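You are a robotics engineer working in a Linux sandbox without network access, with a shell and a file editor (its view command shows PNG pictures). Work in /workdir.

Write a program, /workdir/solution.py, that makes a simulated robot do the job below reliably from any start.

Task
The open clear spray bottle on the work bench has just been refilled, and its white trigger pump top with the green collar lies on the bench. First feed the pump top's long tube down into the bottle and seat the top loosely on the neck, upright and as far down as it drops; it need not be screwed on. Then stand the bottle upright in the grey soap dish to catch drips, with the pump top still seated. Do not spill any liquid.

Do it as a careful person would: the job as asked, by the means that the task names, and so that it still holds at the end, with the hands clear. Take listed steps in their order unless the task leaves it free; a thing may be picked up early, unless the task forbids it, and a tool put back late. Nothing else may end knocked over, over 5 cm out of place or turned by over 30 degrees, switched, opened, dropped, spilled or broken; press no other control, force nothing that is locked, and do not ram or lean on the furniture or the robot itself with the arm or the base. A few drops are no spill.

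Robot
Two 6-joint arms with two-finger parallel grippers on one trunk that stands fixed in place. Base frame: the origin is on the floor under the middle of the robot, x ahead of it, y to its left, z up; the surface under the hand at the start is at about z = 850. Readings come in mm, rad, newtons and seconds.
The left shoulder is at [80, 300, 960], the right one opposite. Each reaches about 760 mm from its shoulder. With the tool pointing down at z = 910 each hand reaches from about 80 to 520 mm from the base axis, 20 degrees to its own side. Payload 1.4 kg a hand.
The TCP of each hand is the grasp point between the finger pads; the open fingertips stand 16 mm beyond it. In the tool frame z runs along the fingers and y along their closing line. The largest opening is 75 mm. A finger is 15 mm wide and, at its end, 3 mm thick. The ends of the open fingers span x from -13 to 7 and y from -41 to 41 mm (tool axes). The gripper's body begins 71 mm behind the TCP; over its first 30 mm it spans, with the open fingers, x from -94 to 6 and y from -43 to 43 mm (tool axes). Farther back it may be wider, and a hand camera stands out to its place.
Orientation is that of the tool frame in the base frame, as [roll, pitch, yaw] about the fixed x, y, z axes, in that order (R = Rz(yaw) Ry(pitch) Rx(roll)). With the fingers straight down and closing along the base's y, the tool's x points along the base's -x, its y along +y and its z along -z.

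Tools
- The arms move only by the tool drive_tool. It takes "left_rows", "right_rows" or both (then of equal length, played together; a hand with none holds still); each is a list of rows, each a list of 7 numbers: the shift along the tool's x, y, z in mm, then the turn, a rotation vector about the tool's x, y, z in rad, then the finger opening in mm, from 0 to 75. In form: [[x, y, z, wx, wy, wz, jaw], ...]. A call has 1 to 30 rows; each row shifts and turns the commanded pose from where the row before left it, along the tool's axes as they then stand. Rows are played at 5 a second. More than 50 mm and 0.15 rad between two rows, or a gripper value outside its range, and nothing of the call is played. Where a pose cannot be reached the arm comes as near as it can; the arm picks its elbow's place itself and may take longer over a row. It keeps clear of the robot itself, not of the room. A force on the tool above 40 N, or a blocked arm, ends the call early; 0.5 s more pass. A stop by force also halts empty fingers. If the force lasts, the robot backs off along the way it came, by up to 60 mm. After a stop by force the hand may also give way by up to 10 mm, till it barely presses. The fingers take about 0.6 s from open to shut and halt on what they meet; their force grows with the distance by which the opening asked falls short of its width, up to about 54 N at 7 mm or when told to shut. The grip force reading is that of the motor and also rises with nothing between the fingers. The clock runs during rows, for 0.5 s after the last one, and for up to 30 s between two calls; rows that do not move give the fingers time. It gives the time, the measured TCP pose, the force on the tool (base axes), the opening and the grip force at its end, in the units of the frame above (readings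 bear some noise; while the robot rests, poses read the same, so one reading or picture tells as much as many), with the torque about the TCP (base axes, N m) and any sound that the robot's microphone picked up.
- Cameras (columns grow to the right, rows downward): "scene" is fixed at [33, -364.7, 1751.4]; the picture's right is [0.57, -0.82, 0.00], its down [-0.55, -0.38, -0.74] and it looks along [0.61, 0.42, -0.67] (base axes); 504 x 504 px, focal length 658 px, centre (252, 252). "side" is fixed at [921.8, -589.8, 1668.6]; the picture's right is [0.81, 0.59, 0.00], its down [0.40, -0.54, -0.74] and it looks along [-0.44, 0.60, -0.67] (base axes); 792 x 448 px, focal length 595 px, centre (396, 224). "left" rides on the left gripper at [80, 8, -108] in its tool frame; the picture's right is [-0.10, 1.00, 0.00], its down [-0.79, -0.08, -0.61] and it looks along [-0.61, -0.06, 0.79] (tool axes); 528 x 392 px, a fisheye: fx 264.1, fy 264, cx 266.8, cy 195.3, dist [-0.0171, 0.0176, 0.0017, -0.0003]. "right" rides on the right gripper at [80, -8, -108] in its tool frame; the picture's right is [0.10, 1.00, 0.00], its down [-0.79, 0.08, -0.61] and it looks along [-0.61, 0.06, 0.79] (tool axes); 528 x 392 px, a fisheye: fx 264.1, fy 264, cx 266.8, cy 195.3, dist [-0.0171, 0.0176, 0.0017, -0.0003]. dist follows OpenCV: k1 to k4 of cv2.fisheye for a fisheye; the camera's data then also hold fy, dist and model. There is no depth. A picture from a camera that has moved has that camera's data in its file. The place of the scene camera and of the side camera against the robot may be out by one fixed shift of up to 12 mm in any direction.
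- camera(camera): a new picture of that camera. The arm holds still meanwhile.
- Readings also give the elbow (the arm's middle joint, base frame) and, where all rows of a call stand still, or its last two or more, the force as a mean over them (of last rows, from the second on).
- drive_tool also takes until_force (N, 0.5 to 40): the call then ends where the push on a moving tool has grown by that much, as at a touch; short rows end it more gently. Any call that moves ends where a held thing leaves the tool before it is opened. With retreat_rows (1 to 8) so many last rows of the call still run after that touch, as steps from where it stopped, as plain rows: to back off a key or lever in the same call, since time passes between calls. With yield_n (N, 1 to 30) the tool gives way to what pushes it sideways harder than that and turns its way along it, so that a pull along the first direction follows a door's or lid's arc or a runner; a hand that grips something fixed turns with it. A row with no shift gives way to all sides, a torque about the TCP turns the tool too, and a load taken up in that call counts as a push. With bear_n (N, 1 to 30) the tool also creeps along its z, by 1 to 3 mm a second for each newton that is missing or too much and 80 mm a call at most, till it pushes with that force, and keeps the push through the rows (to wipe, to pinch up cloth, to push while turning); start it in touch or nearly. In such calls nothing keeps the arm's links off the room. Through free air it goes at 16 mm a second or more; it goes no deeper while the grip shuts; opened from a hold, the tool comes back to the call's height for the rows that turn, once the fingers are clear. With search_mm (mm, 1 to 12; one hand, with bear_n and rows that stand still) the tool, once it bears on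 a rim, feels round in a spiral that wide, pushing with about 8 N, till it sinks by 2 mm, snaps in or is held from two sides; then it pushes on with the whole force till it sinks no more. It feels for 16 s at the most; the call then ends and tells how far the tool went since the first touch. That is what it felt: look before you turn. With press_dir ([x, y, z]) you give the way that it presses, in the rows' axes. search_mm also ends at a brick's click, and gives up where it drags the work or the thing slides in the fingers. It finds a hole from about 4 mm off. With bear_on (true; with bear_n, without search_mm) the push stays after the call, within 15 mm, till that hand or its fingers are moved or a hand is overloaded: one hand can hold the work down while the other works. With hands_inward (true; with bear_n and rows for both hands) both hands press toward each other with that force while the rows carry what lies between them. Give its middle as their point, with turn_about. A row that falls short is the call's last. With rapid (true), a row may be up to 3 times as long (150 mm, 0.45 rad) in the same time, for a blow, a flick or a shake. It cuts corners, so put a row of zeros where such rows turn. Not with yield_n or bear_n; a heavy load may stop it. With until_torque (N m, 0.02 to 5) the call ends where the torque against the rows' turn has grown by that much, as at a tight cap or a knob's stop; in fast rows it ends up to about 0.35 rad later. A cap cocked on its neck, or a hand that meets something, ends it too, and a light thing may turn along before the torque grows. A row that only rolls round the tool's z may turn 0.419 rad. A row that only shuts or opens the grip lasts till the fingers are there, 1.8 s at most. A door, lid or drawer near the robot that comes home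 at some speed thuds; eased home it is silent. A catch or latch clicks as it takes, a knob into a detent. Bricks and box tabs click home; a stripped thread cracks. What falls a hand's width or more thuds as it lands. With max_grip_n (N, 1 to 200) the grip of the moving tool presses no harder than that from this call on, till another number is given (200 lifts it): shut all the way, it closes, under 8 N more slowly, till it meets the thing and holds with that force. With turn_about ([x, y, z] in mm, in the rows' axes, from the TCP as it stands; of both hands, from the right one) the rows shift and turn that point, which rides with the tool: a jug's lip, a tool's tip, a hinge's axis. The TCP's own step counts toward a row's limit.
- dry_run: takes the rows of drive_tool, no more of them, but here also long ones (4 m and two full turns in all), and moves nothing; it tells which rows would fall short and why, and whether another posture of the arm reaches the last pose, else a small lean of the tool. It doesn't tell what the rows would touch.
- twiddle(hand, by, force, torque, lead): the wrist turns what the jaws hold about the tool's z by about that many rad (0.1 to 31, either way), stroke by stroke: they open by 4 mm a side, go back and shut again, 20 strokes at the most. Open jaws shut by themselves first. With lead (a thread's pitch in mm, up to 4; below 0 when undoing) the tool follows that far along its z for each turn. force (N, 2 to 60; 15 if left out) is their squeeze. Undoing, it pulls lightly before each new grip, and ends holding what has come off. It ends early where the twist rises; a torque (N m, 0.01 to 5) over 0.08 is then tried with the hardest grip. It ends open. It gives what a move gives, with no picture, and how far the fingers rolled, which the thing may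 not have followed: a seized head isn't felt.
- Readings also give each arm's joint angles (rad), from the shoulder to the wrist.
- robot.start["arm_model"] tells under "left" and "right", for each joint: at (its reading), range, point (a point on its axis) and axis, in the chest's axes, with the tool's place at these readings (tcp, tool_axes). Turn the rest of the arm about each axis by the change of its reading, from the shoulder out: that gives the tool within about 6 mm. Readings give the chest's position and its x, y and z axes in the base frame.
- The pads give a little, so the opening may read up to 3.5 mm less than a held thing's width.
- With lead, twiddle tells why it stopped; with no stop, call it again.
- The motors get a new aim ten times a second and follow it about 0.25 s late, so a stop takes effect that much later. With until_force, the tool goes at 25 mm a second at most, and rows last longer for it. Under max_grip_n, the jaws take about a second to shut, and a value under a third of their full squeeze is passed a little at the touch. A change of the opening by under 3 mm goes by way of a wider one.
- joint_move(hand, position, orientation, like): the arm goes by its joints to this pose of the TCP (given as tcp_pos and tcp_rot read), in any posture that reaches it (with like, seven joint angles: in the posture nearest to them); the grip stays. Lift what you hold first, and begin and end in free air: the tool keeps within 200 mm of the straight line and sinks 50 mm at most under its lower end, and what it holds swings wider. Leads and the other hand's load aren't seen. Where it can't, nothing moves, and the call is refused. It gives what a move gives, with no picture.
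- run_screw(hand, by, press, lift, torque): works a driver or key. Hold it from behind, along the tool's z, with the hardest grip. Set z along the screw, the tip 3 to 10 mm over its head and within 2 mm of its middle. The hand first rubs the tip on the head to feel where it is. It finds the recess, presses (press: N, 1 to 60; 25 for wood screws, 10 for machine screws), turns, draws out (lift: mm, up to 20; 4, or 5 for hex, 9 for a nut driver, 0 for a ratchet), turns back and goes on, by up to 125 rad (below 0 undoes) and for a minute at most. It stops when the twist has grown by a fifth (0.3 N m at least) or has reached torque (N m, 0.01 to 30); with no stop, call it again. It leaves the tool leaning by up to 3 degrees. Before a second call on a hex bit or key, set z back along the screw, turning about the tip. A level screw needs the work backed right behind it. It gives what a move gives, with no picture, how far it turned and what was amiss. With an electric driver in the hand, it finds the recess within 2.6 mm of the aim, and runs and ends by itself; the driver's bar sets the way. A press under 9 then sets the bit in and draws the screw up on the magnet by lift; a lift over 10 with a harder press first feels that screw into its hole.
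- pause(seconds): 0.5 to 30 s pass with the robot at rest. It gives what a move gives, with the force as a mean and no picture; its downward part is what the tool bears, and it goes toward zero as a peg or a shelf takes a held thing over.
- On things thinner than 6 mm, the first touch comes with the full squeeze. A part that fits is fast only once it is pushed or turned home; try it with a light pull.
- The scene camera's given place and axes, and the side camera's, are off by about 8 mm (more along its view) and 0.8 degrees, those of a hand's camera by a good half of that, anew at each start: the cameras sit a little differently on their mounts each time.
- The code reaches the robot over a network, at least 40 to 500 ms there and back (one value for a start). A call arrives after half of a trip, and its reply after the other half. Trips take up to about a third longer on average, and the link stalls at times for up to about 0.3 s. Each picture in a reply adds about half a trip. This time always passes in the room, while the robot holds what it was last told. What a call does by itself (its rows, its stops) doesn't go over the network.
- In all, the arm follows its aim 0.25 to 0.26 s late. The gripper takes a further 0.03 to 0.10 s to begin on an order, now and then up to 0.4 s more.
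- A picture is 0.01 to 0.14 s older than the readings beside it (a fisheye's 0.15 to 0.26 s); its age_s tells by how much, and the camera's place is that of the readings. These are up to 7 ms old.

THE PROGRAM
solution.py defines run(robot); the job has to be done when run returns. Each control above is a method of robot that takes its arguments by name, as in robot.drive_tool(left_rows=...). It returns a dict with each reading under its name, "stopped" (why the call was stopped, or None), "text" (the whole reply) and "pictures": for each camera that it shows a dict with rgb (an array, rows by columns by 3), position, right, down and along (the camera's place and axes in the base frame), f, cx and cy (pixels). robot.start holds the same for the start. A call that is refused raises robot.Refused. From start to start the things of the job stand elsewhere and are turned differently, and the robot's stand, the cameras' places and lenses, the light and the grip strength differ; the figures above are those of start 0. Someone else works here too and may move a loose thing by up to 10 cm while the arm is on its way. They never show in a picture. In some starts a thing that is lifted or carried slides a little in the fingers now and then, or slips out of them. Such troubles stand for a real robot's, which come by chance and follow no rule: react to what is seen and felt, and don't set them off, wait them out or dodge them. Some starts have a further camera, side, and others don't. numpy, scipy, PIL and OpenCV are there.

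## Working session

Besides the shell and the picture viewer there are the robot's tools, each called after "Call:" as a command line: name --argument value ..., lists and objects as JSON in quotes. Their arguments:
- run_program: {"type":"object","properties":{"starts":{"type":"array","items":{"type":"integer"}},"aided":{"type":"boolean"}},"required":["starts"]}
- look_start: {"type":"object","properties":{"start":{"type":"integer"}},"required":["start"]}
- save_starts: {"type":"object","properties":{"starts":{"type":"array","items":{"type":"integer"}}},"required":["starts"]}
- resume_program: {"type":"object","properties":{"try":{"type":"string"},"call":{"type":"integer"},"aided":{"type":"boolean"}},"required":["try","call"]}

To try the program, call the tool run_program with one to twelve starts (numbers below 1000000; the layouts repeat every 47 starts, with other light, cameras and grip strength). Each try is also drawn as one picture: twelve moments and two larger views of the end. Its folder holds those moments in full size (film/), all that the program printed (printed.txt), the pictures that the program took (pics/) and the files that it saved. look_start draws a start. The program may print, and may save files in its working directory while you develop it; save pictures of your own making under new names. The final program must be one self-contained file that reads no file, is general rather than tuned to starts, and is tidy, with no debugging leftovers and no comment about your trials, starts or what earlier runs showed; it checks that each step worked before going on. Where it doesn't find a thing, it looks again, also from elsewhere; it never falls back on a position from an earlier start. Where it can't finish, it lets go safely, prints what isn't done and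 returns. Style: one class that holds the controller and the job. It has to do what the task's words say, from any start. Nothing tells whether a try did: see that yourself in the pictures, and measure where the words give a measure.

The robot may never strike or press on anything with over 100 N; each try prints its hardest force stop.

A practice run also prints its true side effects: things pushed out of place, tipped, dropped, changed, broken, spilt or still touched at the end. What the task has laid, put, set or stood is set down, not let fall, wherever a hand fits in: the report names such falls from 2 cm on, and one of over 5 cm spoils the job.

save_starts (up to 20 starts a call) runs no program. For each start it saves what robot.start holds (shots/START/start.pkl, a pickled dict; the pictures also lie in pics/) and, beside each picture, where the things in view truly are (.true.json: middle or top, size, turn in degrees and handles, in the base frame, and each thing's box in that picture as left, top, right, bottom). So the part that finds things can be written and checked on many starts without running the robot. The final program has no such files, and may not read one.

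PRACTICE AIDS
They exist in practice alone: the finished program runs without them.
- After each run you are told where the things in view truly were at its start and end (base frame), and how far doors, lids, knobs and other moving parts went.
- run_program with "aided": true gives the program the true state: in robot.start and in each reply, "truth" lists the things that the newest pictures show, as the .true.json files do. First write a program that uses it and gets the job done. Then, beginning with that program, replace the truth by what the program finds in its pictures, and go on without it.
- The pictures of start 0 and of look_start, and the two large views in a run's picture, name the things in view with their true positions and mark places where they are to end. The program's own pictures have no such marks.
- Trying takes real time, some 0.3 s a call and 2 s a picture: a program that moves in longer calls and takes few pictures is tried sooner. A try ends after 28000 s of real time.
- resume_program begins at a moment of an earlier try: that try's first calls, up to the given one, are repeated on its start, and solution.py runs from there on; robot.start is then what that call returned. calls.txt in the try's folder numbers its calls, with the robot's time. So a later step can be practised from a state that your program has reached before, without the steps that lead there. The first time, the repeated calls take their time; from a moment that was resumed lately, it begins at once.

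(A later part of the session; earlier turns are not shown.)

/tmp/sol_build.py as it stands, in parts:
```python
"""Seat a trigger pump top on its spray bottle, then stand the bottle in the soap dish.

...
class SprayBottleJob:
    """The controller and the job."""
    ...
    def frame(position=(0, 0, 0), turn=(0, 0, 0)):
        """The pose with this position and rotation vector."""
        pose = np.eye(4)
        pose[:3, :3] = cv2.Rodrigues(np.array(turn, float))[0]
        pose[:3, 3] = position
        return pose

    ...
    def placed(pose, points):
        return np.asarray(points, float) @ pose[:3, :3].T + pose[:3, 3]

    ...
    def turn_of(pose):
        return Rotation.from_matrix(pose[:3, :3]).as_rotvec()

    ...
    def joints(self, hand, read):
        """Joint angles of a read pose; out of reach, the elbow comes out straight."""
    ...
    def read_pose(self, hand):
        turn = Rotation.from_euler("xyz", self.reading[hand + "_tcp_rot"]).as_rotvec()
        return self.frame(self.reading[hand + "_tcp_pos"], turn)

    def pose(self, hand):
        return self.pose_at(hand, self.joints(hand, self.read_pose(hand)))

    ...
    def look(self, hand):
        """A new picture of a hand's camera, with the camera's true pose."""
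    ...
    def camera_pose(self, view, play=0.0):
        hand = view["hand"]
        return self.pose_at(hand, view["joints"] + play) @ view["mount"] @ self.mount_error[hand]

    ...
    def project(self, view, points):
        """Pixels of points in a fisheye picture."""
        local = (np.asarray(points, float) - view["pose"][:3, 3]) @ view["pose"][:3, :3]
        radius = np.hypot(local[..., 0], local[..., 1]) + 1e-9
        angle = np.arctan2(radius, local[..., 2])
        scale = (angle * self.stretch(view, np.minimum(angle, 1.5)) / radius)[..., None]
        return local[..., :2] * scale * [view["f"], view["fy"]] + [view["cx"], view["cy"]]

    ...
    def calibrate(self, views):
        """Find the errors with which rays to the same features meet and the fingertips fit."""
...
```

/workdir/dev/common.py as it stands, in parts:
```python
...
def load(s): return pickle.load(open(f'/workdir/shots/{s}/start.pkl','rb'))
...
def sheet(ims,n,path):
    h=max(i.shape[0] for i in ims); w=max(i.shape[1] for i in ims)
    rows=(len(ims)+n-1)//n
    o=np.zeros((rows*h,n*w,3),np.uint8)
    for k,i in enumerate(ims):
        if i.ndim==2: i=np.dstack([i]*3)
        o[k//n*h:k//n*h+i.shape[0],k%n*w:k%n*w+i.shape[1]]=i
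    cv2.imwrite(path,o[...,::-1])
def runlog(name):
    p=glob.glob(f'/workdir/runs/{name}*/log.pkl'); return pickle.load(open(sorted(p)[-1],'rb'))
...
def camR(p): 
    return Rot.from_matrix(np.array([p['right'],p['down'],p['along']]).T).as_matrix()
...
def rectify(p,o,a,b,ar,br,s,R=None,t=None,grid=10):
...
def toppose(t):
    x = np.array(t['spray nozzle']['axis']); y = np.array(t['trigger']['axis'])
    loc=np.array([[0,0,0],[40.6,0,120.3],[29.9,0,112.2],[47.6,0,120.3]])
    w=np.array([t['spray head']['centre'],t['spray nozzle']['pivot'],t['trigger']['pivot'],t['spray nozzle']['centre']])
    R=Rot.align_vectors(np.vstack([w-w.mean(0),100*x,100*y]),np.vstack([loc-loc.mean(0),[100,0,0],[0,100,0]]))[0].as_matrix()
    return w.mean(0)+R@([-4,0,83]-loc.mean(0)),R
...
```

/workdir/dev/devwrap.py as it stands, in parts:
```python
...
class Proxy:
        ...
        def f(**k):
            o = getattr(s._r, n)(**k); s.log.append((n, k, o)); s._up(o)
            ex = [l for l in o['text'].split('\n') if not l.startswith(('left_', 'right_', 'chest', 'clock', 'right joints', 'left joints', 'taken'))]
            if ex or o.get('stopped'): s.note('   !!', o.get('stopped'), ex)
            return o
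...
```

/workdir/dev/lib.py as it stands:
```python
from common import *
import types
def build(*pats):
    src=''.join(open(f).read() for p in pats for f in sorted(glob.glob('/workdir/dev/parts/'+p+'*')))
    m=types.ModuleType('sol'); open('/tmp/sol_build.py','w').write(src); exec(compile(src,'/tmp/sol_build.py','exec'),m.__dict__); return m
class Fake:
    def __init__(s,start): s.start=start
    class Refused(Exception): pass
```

```bash
cd /workdir/dev; cat > t6.py <<'E'
from lib import *
S=build('10','20')
L=runlog('007_start41'); j=S.SprayBottleJob(Fake(L[0][2]))
print({k:v for k,v in L[4][2]['pictures']['right'].items() if k!='rgb'}, L[4][2].keys()); print({k:v for k,v in L[2][2].items() if k not in('truth','text')})
for i,(n,k,o) in enumerate(L[:110]):
    if 'right_tcp_pos' in o: j.reading=o
    for c,p in o.get('pictures',{}).items():
        if c=='right':
            T=np.eye(4);T[:3,:3]=camR(p);T[:3,3]=p['position']; M=np.linalg.inv(j.read_pose(c))@T
            print(i,M[:3,3],np.degrees(j.turn_of(M)), np.degrees(j.joints(c,j.read_pose(c))), np.degrees(j.reading['right_joint angles']))
E
python3 t6.py
```

```text
{'position': array([ 218.9, -438.8, 1096.9]), 'right': array([-0.4 ,  0.91, -0.06]), 'down': array([0.06, 0.09, 0.99]), 'along': array([ 0.91,  0.39, -0.09]), 'f': 264.1, 'cx': 266.8, 'cy': 195.3, 'fy': 264.0, 'dist': array([-0.02,  0.02,  0.  , -0.  ]), 'model': 'fisheye', 'age_s': 0.19} dict_keys(['stopped', 'text', 'taken', 'truth', 'pictures'])
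{'stopped': None, 'clock': 3.6, 'left_tcp_pos': [343.3, 386.6, 1085.9], 'left_tcp_rot': [-3.135, 0.829, 2.801], 'left_force': [3.4, 1.4, 2.3], 'left_ft_torque': [0.0, 0.1, 0.06], 'left_finger_gap': 75.1, 'left_grip_force': 0.1, 'left_joint angles': [-0.545, -0.278, 0.0, 1.775, 1.045, 0.956, -0.693], 'left_elbow': [15.1, 273.1, 1214.0], 'right_tcp_pos': [342.1, -386.8, 1082.1], 'right_tcp_rot': [3.128, 0.822, -2.806], 'right_force': [-0.8, 1.1, -2.3], 'right_ft_torque': [0.0, 0.02, -0.08], 'right_finger_gap': 75.1, 'right_grip_force': 0.1, 'right_joint angles': [-0.546, -0.279, 0.0, 1.787, 1.044, 0.958, -0.696], 'right_elbow': [15.0, -273.2, 1214.0], "left joints allow a turn about the tool's z of": [1.396, -2.967], "right joints allow a turn about the tool's z of": [2.967, -1.396], 'chest position': [-0.0, 0.1, 960.1], 'chest axes': [[1.0, 0.0, 0.0], [0.0, 1.0, 0.0], [0.0, 0.0, 1.0]], 'pictures': {}}
0 [  80.24   -7.29 -107.93] [-30.61 -27.59  81.09] [  0.15   7.93 104.6   67.98   0.38  -0.29] [  0.11   8.02   0.   118.32  54.2   89.61  -0.29]
4 [  80.01   -7.06 -107.94] [-30.63 -27.67  81.11] [-31.3  -15.94  88.58  73.59  35.03 -39.93] [-31.28 -15.99   0.   102.39  59.82  54.89 -39.88]
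7 [  79.38   -6.87 -108.15] [-30.57 -27.78  81.12] [-16.96 -18.08  57.82  92.45  16.75 -54.16] [-16.9  -18.11   0.    71.62  78.61  73.28 -54.09]
10 [  80.05   -6.98 -107.97] [-30.57 -27.74  81.14] [  5.65 -12.22  36.43 100.48  12.23  -8.13] [  5.67 -12.32   0.    50.31  86.57  77.92  -8.02]
13 [  80.76   -7.64 -108.11] [-30.54 -27.74  81.04] [-11.71  -4.2   36.25  85.79  23.87  37.54] [-11.57  -4.18   0.    50.02  72.02  66.29  37.47]
16 [  80.13   -7.03 -107.68] [-30.49 -27.74  81.12] [16.01 -2.87 58.46 79.62  6.76 34.02] [15.99 -2.81  0.   72.19 65.89 83.31 33.98]
19 [  80.33   -7.31 -108.32] [-30.64 -27.6   81.08] [ 41.09 -11.09  88.48  64.37 -42.48  40.24] [ 41.08 -11.12   0.   102.27  50.48 132.53  40.22]
22 [  79.34   -7.11 -108.35] [-30.65 -27.72  81.16] [ 51.91 -20.15  94.43  59.48 -33.46 -22.14] [ 51.91 -20.23   0.   108.17  45.72 123.47 -22.12]
25 [  80.31   -7.01 -108.2 ] [-30.54 -27.66  81.11] [ 34.38   7.33  51.98  92.83 -17.66  29.53] [ 34.38   7.28   0.    65.72  79.13 107.72  29.62]
28 [  79.94   -6.96 -107.6 ] [-30.52 -27.65  81.16] [14.82 -3.95 60.6  92.94  2.29 -4.25] [14.78 -3.9   0.   74.43 79.13 87.72 -4.18]
39 [  80.33   -8.02 -107.83] [-30.51 -27.74  81.  ] [  4.02  30.5   52.54 101.33 -10.29  93.1 ] [  4.01  30.6    0.    66.18  87.61 100.32  93.11]
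44 [  80.28   -8.26 -107.89] [-30.56 -27.69  81.01] [  1.76  31.55  69.69  83.22 -11.06  91.11] [  1.72  31.63   0.    83.42  69.39 101.13  90.99]
47 [  80.44   -8.36 -108.02] [-30.51 -27.69  81.05] [  3.22  31.32  55.34  98.81 -11.02  92.85] [  3.21  31.28   0.    69.1   85.08 101.01  92.88]
56 [  79.7    -7.21 -107.93] [-30.59 -27.59  81.17] [13.59 13.83 37.09 43.1  15.42 -1.15] [13.58 13.98  0.   50.59 29.51 74.48 -1.2 ]
62 [  79.65   -6.77 -108.  ] [-30.53 -27.77  81.13] [13.85 11.43 45.64 36.32 14.23 -1.81] [13.92 11.4   0.   59.47 22.52 75.92 -1.78]
67 [  79.5    -7.13 -107.92] [-30.57 -27.65  81.15] [13.72  8.02 56.94 28.27 14.54 -1.47] [13.69  8.08  0.   70.59 14.61 75.4  -1.49]
70 [  79.87   -6.94 -107.91] [-30.61 -27.71  81.15] [13.95  3.82 82.54  7.17 14.09 -1.48] [13.98  3.78  0.   96.31 -6.59 75.92 -1.49]
74 [  79.75   -6.99 -107.86] [-30.62 -27.65  81.18] [14.09  5.05 97.03 -8.62 13.89 -1.48] [ 14.09   5.1    0.   110.81 -22.4   76.09  -1.49]
79 [  80.13   -6.83 -107.45] [-30.54 -27.79  81.14] [ 14.06   6.4  101.71 -14.96  14.03  -1.5 ] [ 14.09   6.47   0.   115.51 -28.88  76.09  -1.49]
84 [  79.76   -7.2  -107.93] [-30.6  -27.63  81.15] [ 13.96   7.04 103.07 -18.41  14.04  -1.31] [ 13.92   7.1    0.   116.83 -32.09  75.92  -1.32]
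94 [  79.75   -6.9  -107.95] [-30.6  -27.69  81.17] [ 14.16   7.04 102.77 -17.76  13.78  -1.6 ] [ 14.09   7.1    0.   116.48 -31.51  76.2   -1.6 ]
107 [  79.81   -6.24 -107.87] [-30.62 -27.72  81.16] [ 13.83   8.06 106.31 -22.89  14.46  -1.06] [ 13.92   8.08   0.   120.09 -36.73  75.57  -0.97]
```

```bash
cd /workdir/dev; cat >> lib.py <<'E'
def replay(S,name,ncal=18):
    """job object calibrated from the log, and all hand views with truth and tool poses"""
    L=runlog(name); f=Fake(L[0][2]); j=S.SprayBottleJob(f); V=[]; t={a['name']:a for a in L[0][2].get('truth') or []}
    for i,(n,k,o) in enumerate(L):
        if 'right_tcp_pos' in o: j.reading=o
        fresh={a['name']:a for a in o.get('truth') or []}; t={**t,**fresh}
        if n=='camera' and k['camera'] in('left','right'):
            f.camera=lambda camera,o=o:o
            v=j.look(k['camera']); v.update(i=i,t=t,fresh=fresh,reading=j.reading); V.append(v)
    c=f'/tmp/cal_{name}.pkl'
    if not os.path.exists(c):
        j.calibrate(V[:ncal]); pickle.dump((j.joint_error,j.base_error,j.mount_error,j.unblocked,[v['pose'] for v in V[:ncal]]),open(c,'wb'))
    j.joint_error,j.base_error,j.mount_error,j.unblocked,P=pickle.load(open(c,'rb'))
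    for n,v in enumerate(V):
        v['pose']=P[n] if n<len(P) else j.camera_pose(v); j.reading=v['reading']; v['tools']={h:j.pose(h) for h in('left','right')}
    return j,V
def tpose(t,name):
    a=t[name]; T=np.eye(4); T[:3,:3]=Rot.from_euler('z',a['yaw'],True).as_matrix(); T[:3,3]=a['centre'][:2]+[a['foot_top_z'][0]]; return T
def ttop(t):
    p,R=toppose(t); T=np.eye(4); T[:3,:3]=R; T[:3,3]=p+R@[4,0,-3.5]; return T
def rect(v,T,ax,ar,br,s,grid=10,off=(0,0,0)):
    return rectify(v,T[:3,3]+T[:3,:3]@off,T[:3,ax[0]],T[:3,ax[1]],ar,br,s,v['pose'][:3,:3],v['pose'][:3,3],grid)
E
cat > t7.py <<'E'
from lib import *
S=build('10','20')
for name in ['007_start41','007_start88']+['006_start%d'%s for s in (0,7,19,27,8,18,41,45)]:
    j,V=replay(S,name); print(name,len(V))
    o=[]
    for v in V:
        B=tpose(v['t'],'spray bottle'); e=np.linalg.inv(B)@v['pose'][:,3]; u=j.project(v,j.placed(B,[[0,0,0],[0,0,238]]))
        if (u>0).all() and (u<[528,392]).all(): o.append((v['i'],int(np.hypot(*e[:2])),int(np.degrees(np.arctan2(e[1],e[0]))),int(e[2])))
    print(sorted(o,key=lambda a:a[1])[:6])
E
time python3 t7.py
```

```text
007_start41 65
[(36, 254, -137, 148), (34, 255, -177, 146), (16, 282, -104, 356), (25, 302, -112, 321), (19, 310, -113, 235), (22, 332, -97, 283)]
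007_start88 65
[(34, 263, -177, 142), (36, 264, -137, 142), (16, 285, -105, 358), (25, 304, -112, 322), (19, 313, -114, 234), (177, 327, -85, 336)]
006_start0 20
[(23, 460, -62, 313), (20, 479, -58, 357), (26, 489, -63, 230), (32, 489, -48, 332), (4, 508, -43, 194), (29, 524, -52, 275)]
006_start7 20
[(23, 415, 60, 305), (20, 435, 64, 345), (26, 442, 59, 226), (32, 449, 75, 327), (4, 474, 80, 188), (29, 479, 70, 280)]
006_start19 20
[(23, 438, -115, 310), (20, 465, -110, 356), (26, 465, -116, 238), (22, 478, -148, 309), (32, 485, -102, 329), (25, 501, -146, 224)]
006_start27 20
[(32, 265, 149, 328), (23, 270, 124, 308), (4, 276, 159, 187), (20, 280, 133, 350), (26, 299, 126, 229), (7, 354, -178, 247)]
006_start8 20
[(23, 328, 16, 310), (20, 347, 22, 355), (26, 356, 16, 229), (32, 364, 35, 330), (4, 388, 41, 189), (29, 398, 29, 274)]
006_start18 20
[(23, 356, 165, 309), (20, 379, 170, 351), (26, 382, 164, 226), (32, 398, -178, 328), (4, 423, -172, 188), (29, 423, 176, 276)]
006_start41 20
[(23, 259, -112, 313), (20, 281, -104, 357), (32, 299, -89, 331), (4, 330, -81, 193), (29, 330, -98, 282), (22, 368, -159, 308)]
006_start45 20
[(23, 308, -24, 309), (26, 334, -25, 229), (20, 338, -19, 352), (22, 366, -70, 317), (32, 370, -7, 328), (29, 389, -14, 275)]
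real	1m7.673s
user	1m15.260s
sys	0m8.571s
```

```bash
cd /workdir/dev; cat > t7.py <<'E'
from lib import *
S=build('10','20')
j,V=replay(S,'007_start88'); W={v['i']:v for v in V}; print(list(W))
def facing(v,T):
    e=np.linalg.inv(T)@v['pose'][:,3]; a=np.arctan2(e[1],e[0]); print(v['i'],np.degrees(a),e[:3]); return T@j.frame(turn=(0,0,a))
ims=[]
for i in (34,36,19,191):
    v=W[i]; B=tpose(v['t'],'spray bottle'); ims.append(rect(v,facing(v,B),(1,2),(-60,61),(-15,250),4))
sheet(ims,4,'a.png')
E
time python3 t7.py
```

```text
[3, 4, 6, 7, 9, 10, 12, 13, 15, 16, 18, 19, 21, 22, 24, 25, 27, 28, 30, 32, 34, 36, 39, 44, 47, 54, 55, 59, 60, 64, 65, 70, 71, 74, 75, 77, 78, 82, 83, 93, 94, 104, 105, 115, 116, 126, 127, 137, 138, 148, 149, 159, 160, 162, 163, 166, 167, 170, 173, 176, 177, 182, 183, 191, 192]
34 -177.44217684633725 [-263.26  -11.76  142.81]
36 -137.30126266744418 [-194.19 -179.18  142.96]
19 -114.762125476375 [-131.31 -284.67  234.8 ]
191 -168.6948528780545 [-228.04  -45.59  122.46]
real	0m0.809s
user	0m0.821s
sys	0m0.142s
```

View /workdir/dev/a.png

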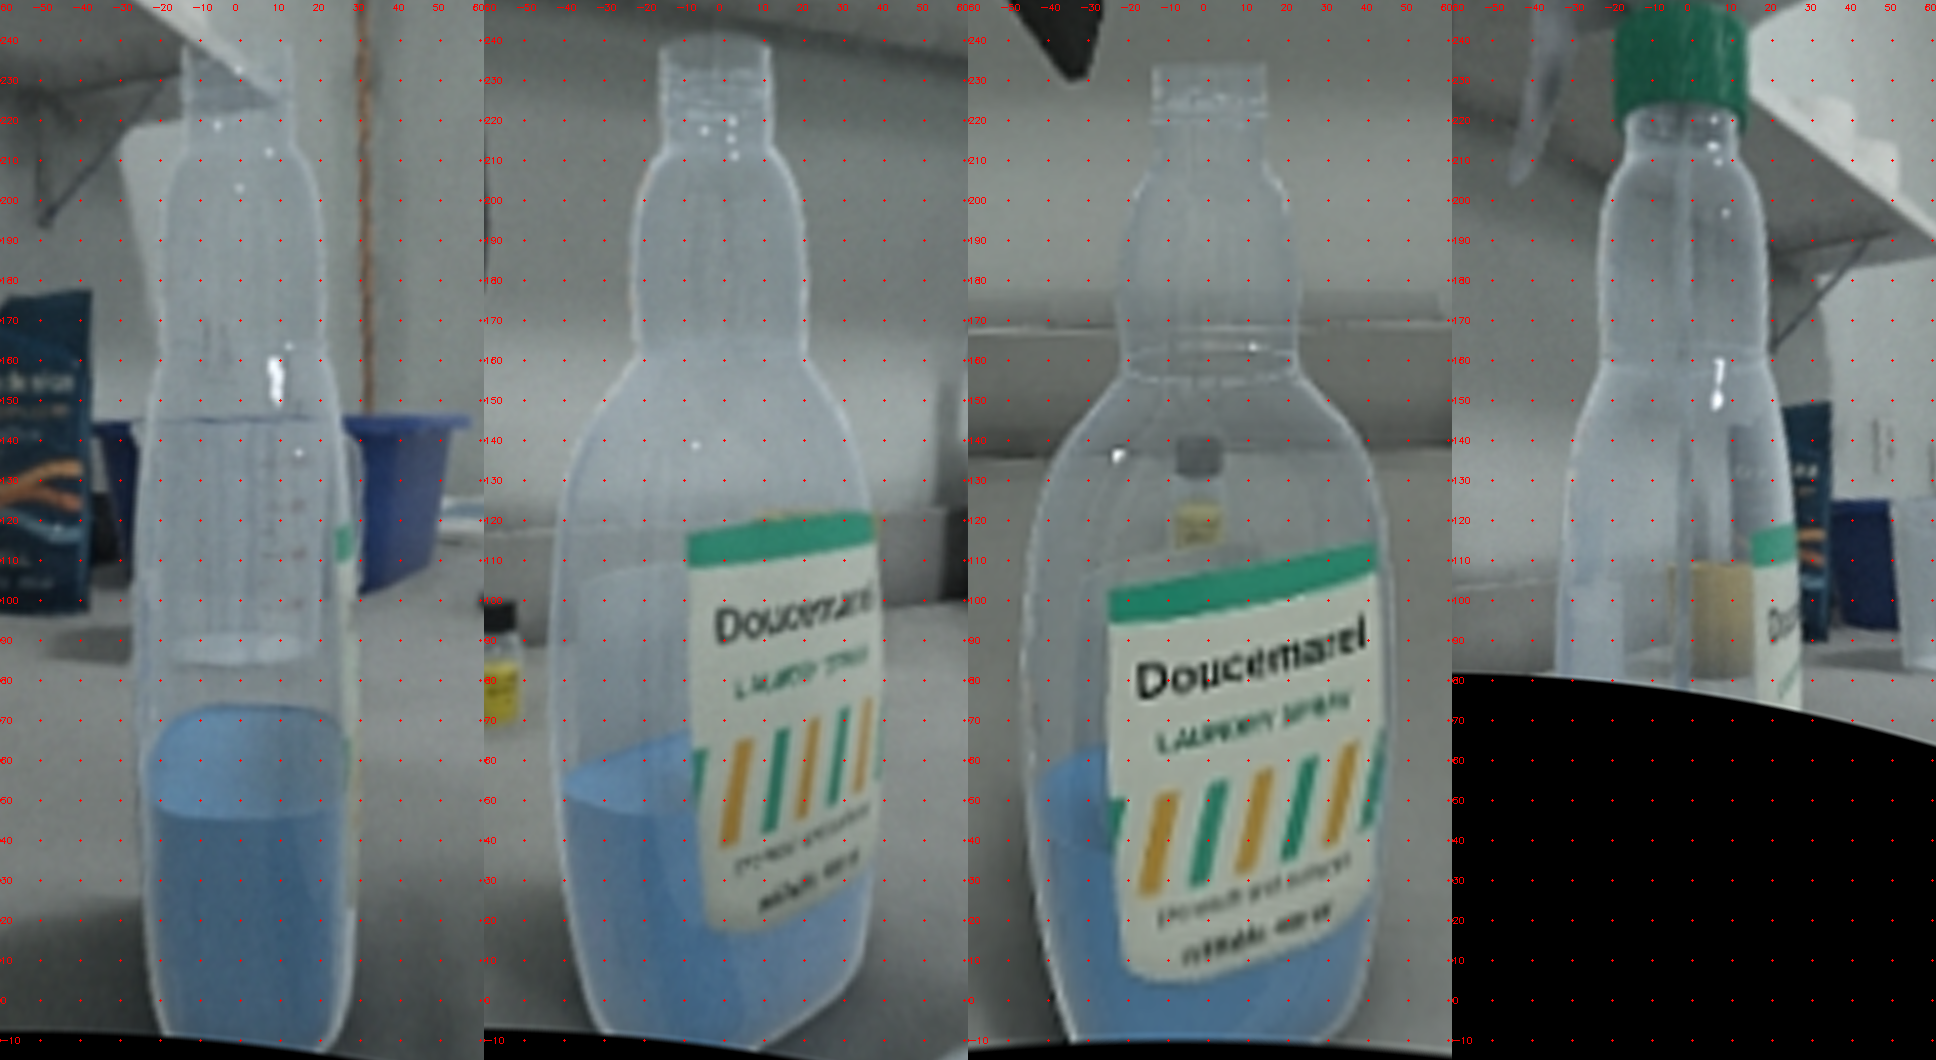

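```bash
cd /workdir/dev; cat > t7.py <<'E'
from lib import *
S=build('10','20')
ims=[]
for name,i in (('007_start88',25),('006_start0',23),('006_start27',22),('006_start45',23)):
    j,V=replay(S,name); v={v['i']:v for v in V}[i]
    l=np.log(cv2.GaussianBlur(v['rgb'].astype(np.float32),(0,0),0.8)+12); m=j.unblocked[v['hand']]>0
    l-=np.median(l[m],axis=0)
    print(np.median(v['rgb'][m],0))
    b=l[...,2]-l[...,0]; g=l[...,1]-l[...,0]
    f=lambda x,k:np.uint8(np.clip(128+x*k,0,255))
    ims+=[cv2.resize(x[::-1,::-1][120:],None,fx=1.25,fy=1.25) for x in (v['rgb'],f(l[...,2]-(l[...,0]+l[...,1])/2,800),f(np.minimum(g,2*(l[...,1]-l[...,2])),200))]
sheet(ims,3,'a.png')
E
time python3 t7.py
```

```text
[122. 129. 124.]
[129. 130. 121.]
[123. 128. 123.]
[129. 130. 121.]
real	0m0.679s
user	0m0.765s
sys	0m0.107s
```

View /workdir/dev/a.png

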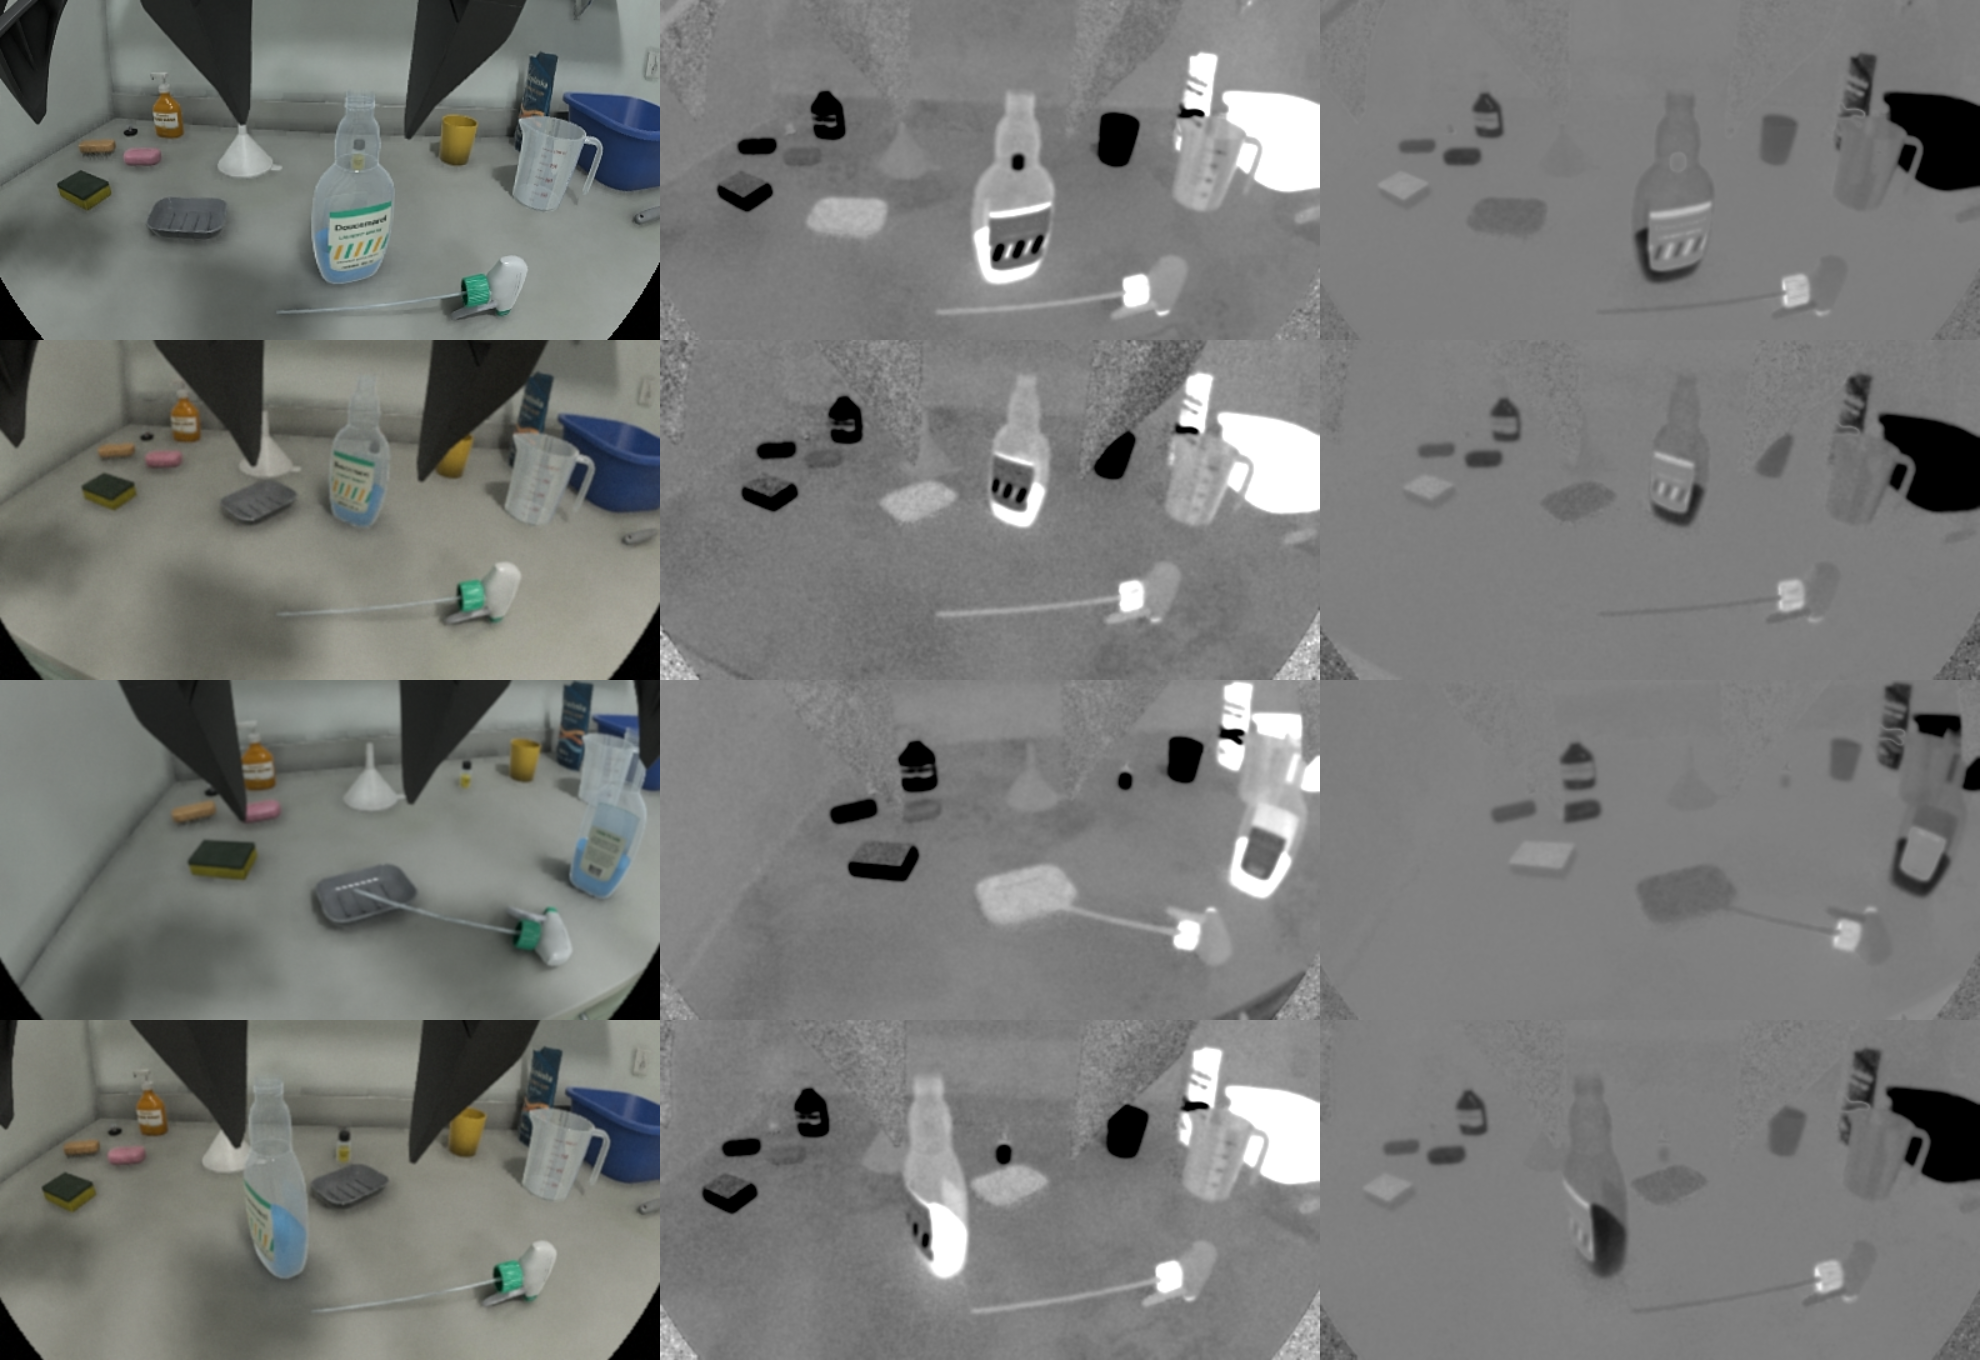

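```bash
cd /workdir/dev; cat > t7.py <<'E'
from lib import *
S=build('10','20')
j,V=replay(S,'007_start41'); W={v['i']:v for v in V}
def facing(v,T):
    e=np.linalg.inv(T)@v['pose'][:,3]; a=np.arctan2(e[1],e[0]); print(v['i'],np.degrees(a),e[:3]); return T@j.frame(turn=(0,0,a))
ims=[]
v=W[165]; T=ttop(W[166]['t']); facing(v,T); ims.append(rect(v,T,(0,2),(-60,71),(-60,70),5))
v=W[166]; ims.append(rect(v,facing(v,T),(1,2),(-60,71),(-60,70),5))
v=W[32]; D=tpose(v['t'],'soap dish'); ims.append(rect(v,D,(0,1),(-80,81),(-80,80),4,off=(0,0,24)))
ims.append(rect(v,D,(0,1),(-80,81),(-80,80),4,off=(0,0,7)))
v=W[61]; T=ttop(W[62]['t']); facing(v,T); ims.append(rect(v,T,(0,2),(-60,71),(-280,30),2,20))
j,V=replay(S,'006_start27'); W={v['i']:v for v in V}
v=W[23]; T=ttop(v['t']); facing(v,T); print(T); ims.append(rect(v,T,(0,2),(-60,71),(-60,70),5))
sheet(ims,3,'a.png')
E
time python3 t7.py
```

```text
165 94.38097252866453 [-16.4  214.03 -16.48]
166 -177.8016248311736 [-177.35   -6.81  -54.89]
61 88.25214471457937 [   6.08  199.4  -240.82]
23 120.71643324968942 [-171.46  288.58   94.67]
[[  0.89   0.03  -0.45 475.5 ]
 [ -0.44  -0.14  -0.89 -85.81]
 [ -0.09   0.99  -0.11 868.12]
 [  0.     0.     0.     1.  ]]
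real	0m0.724s
user	0m0.780s
sys	0m0.108s
```

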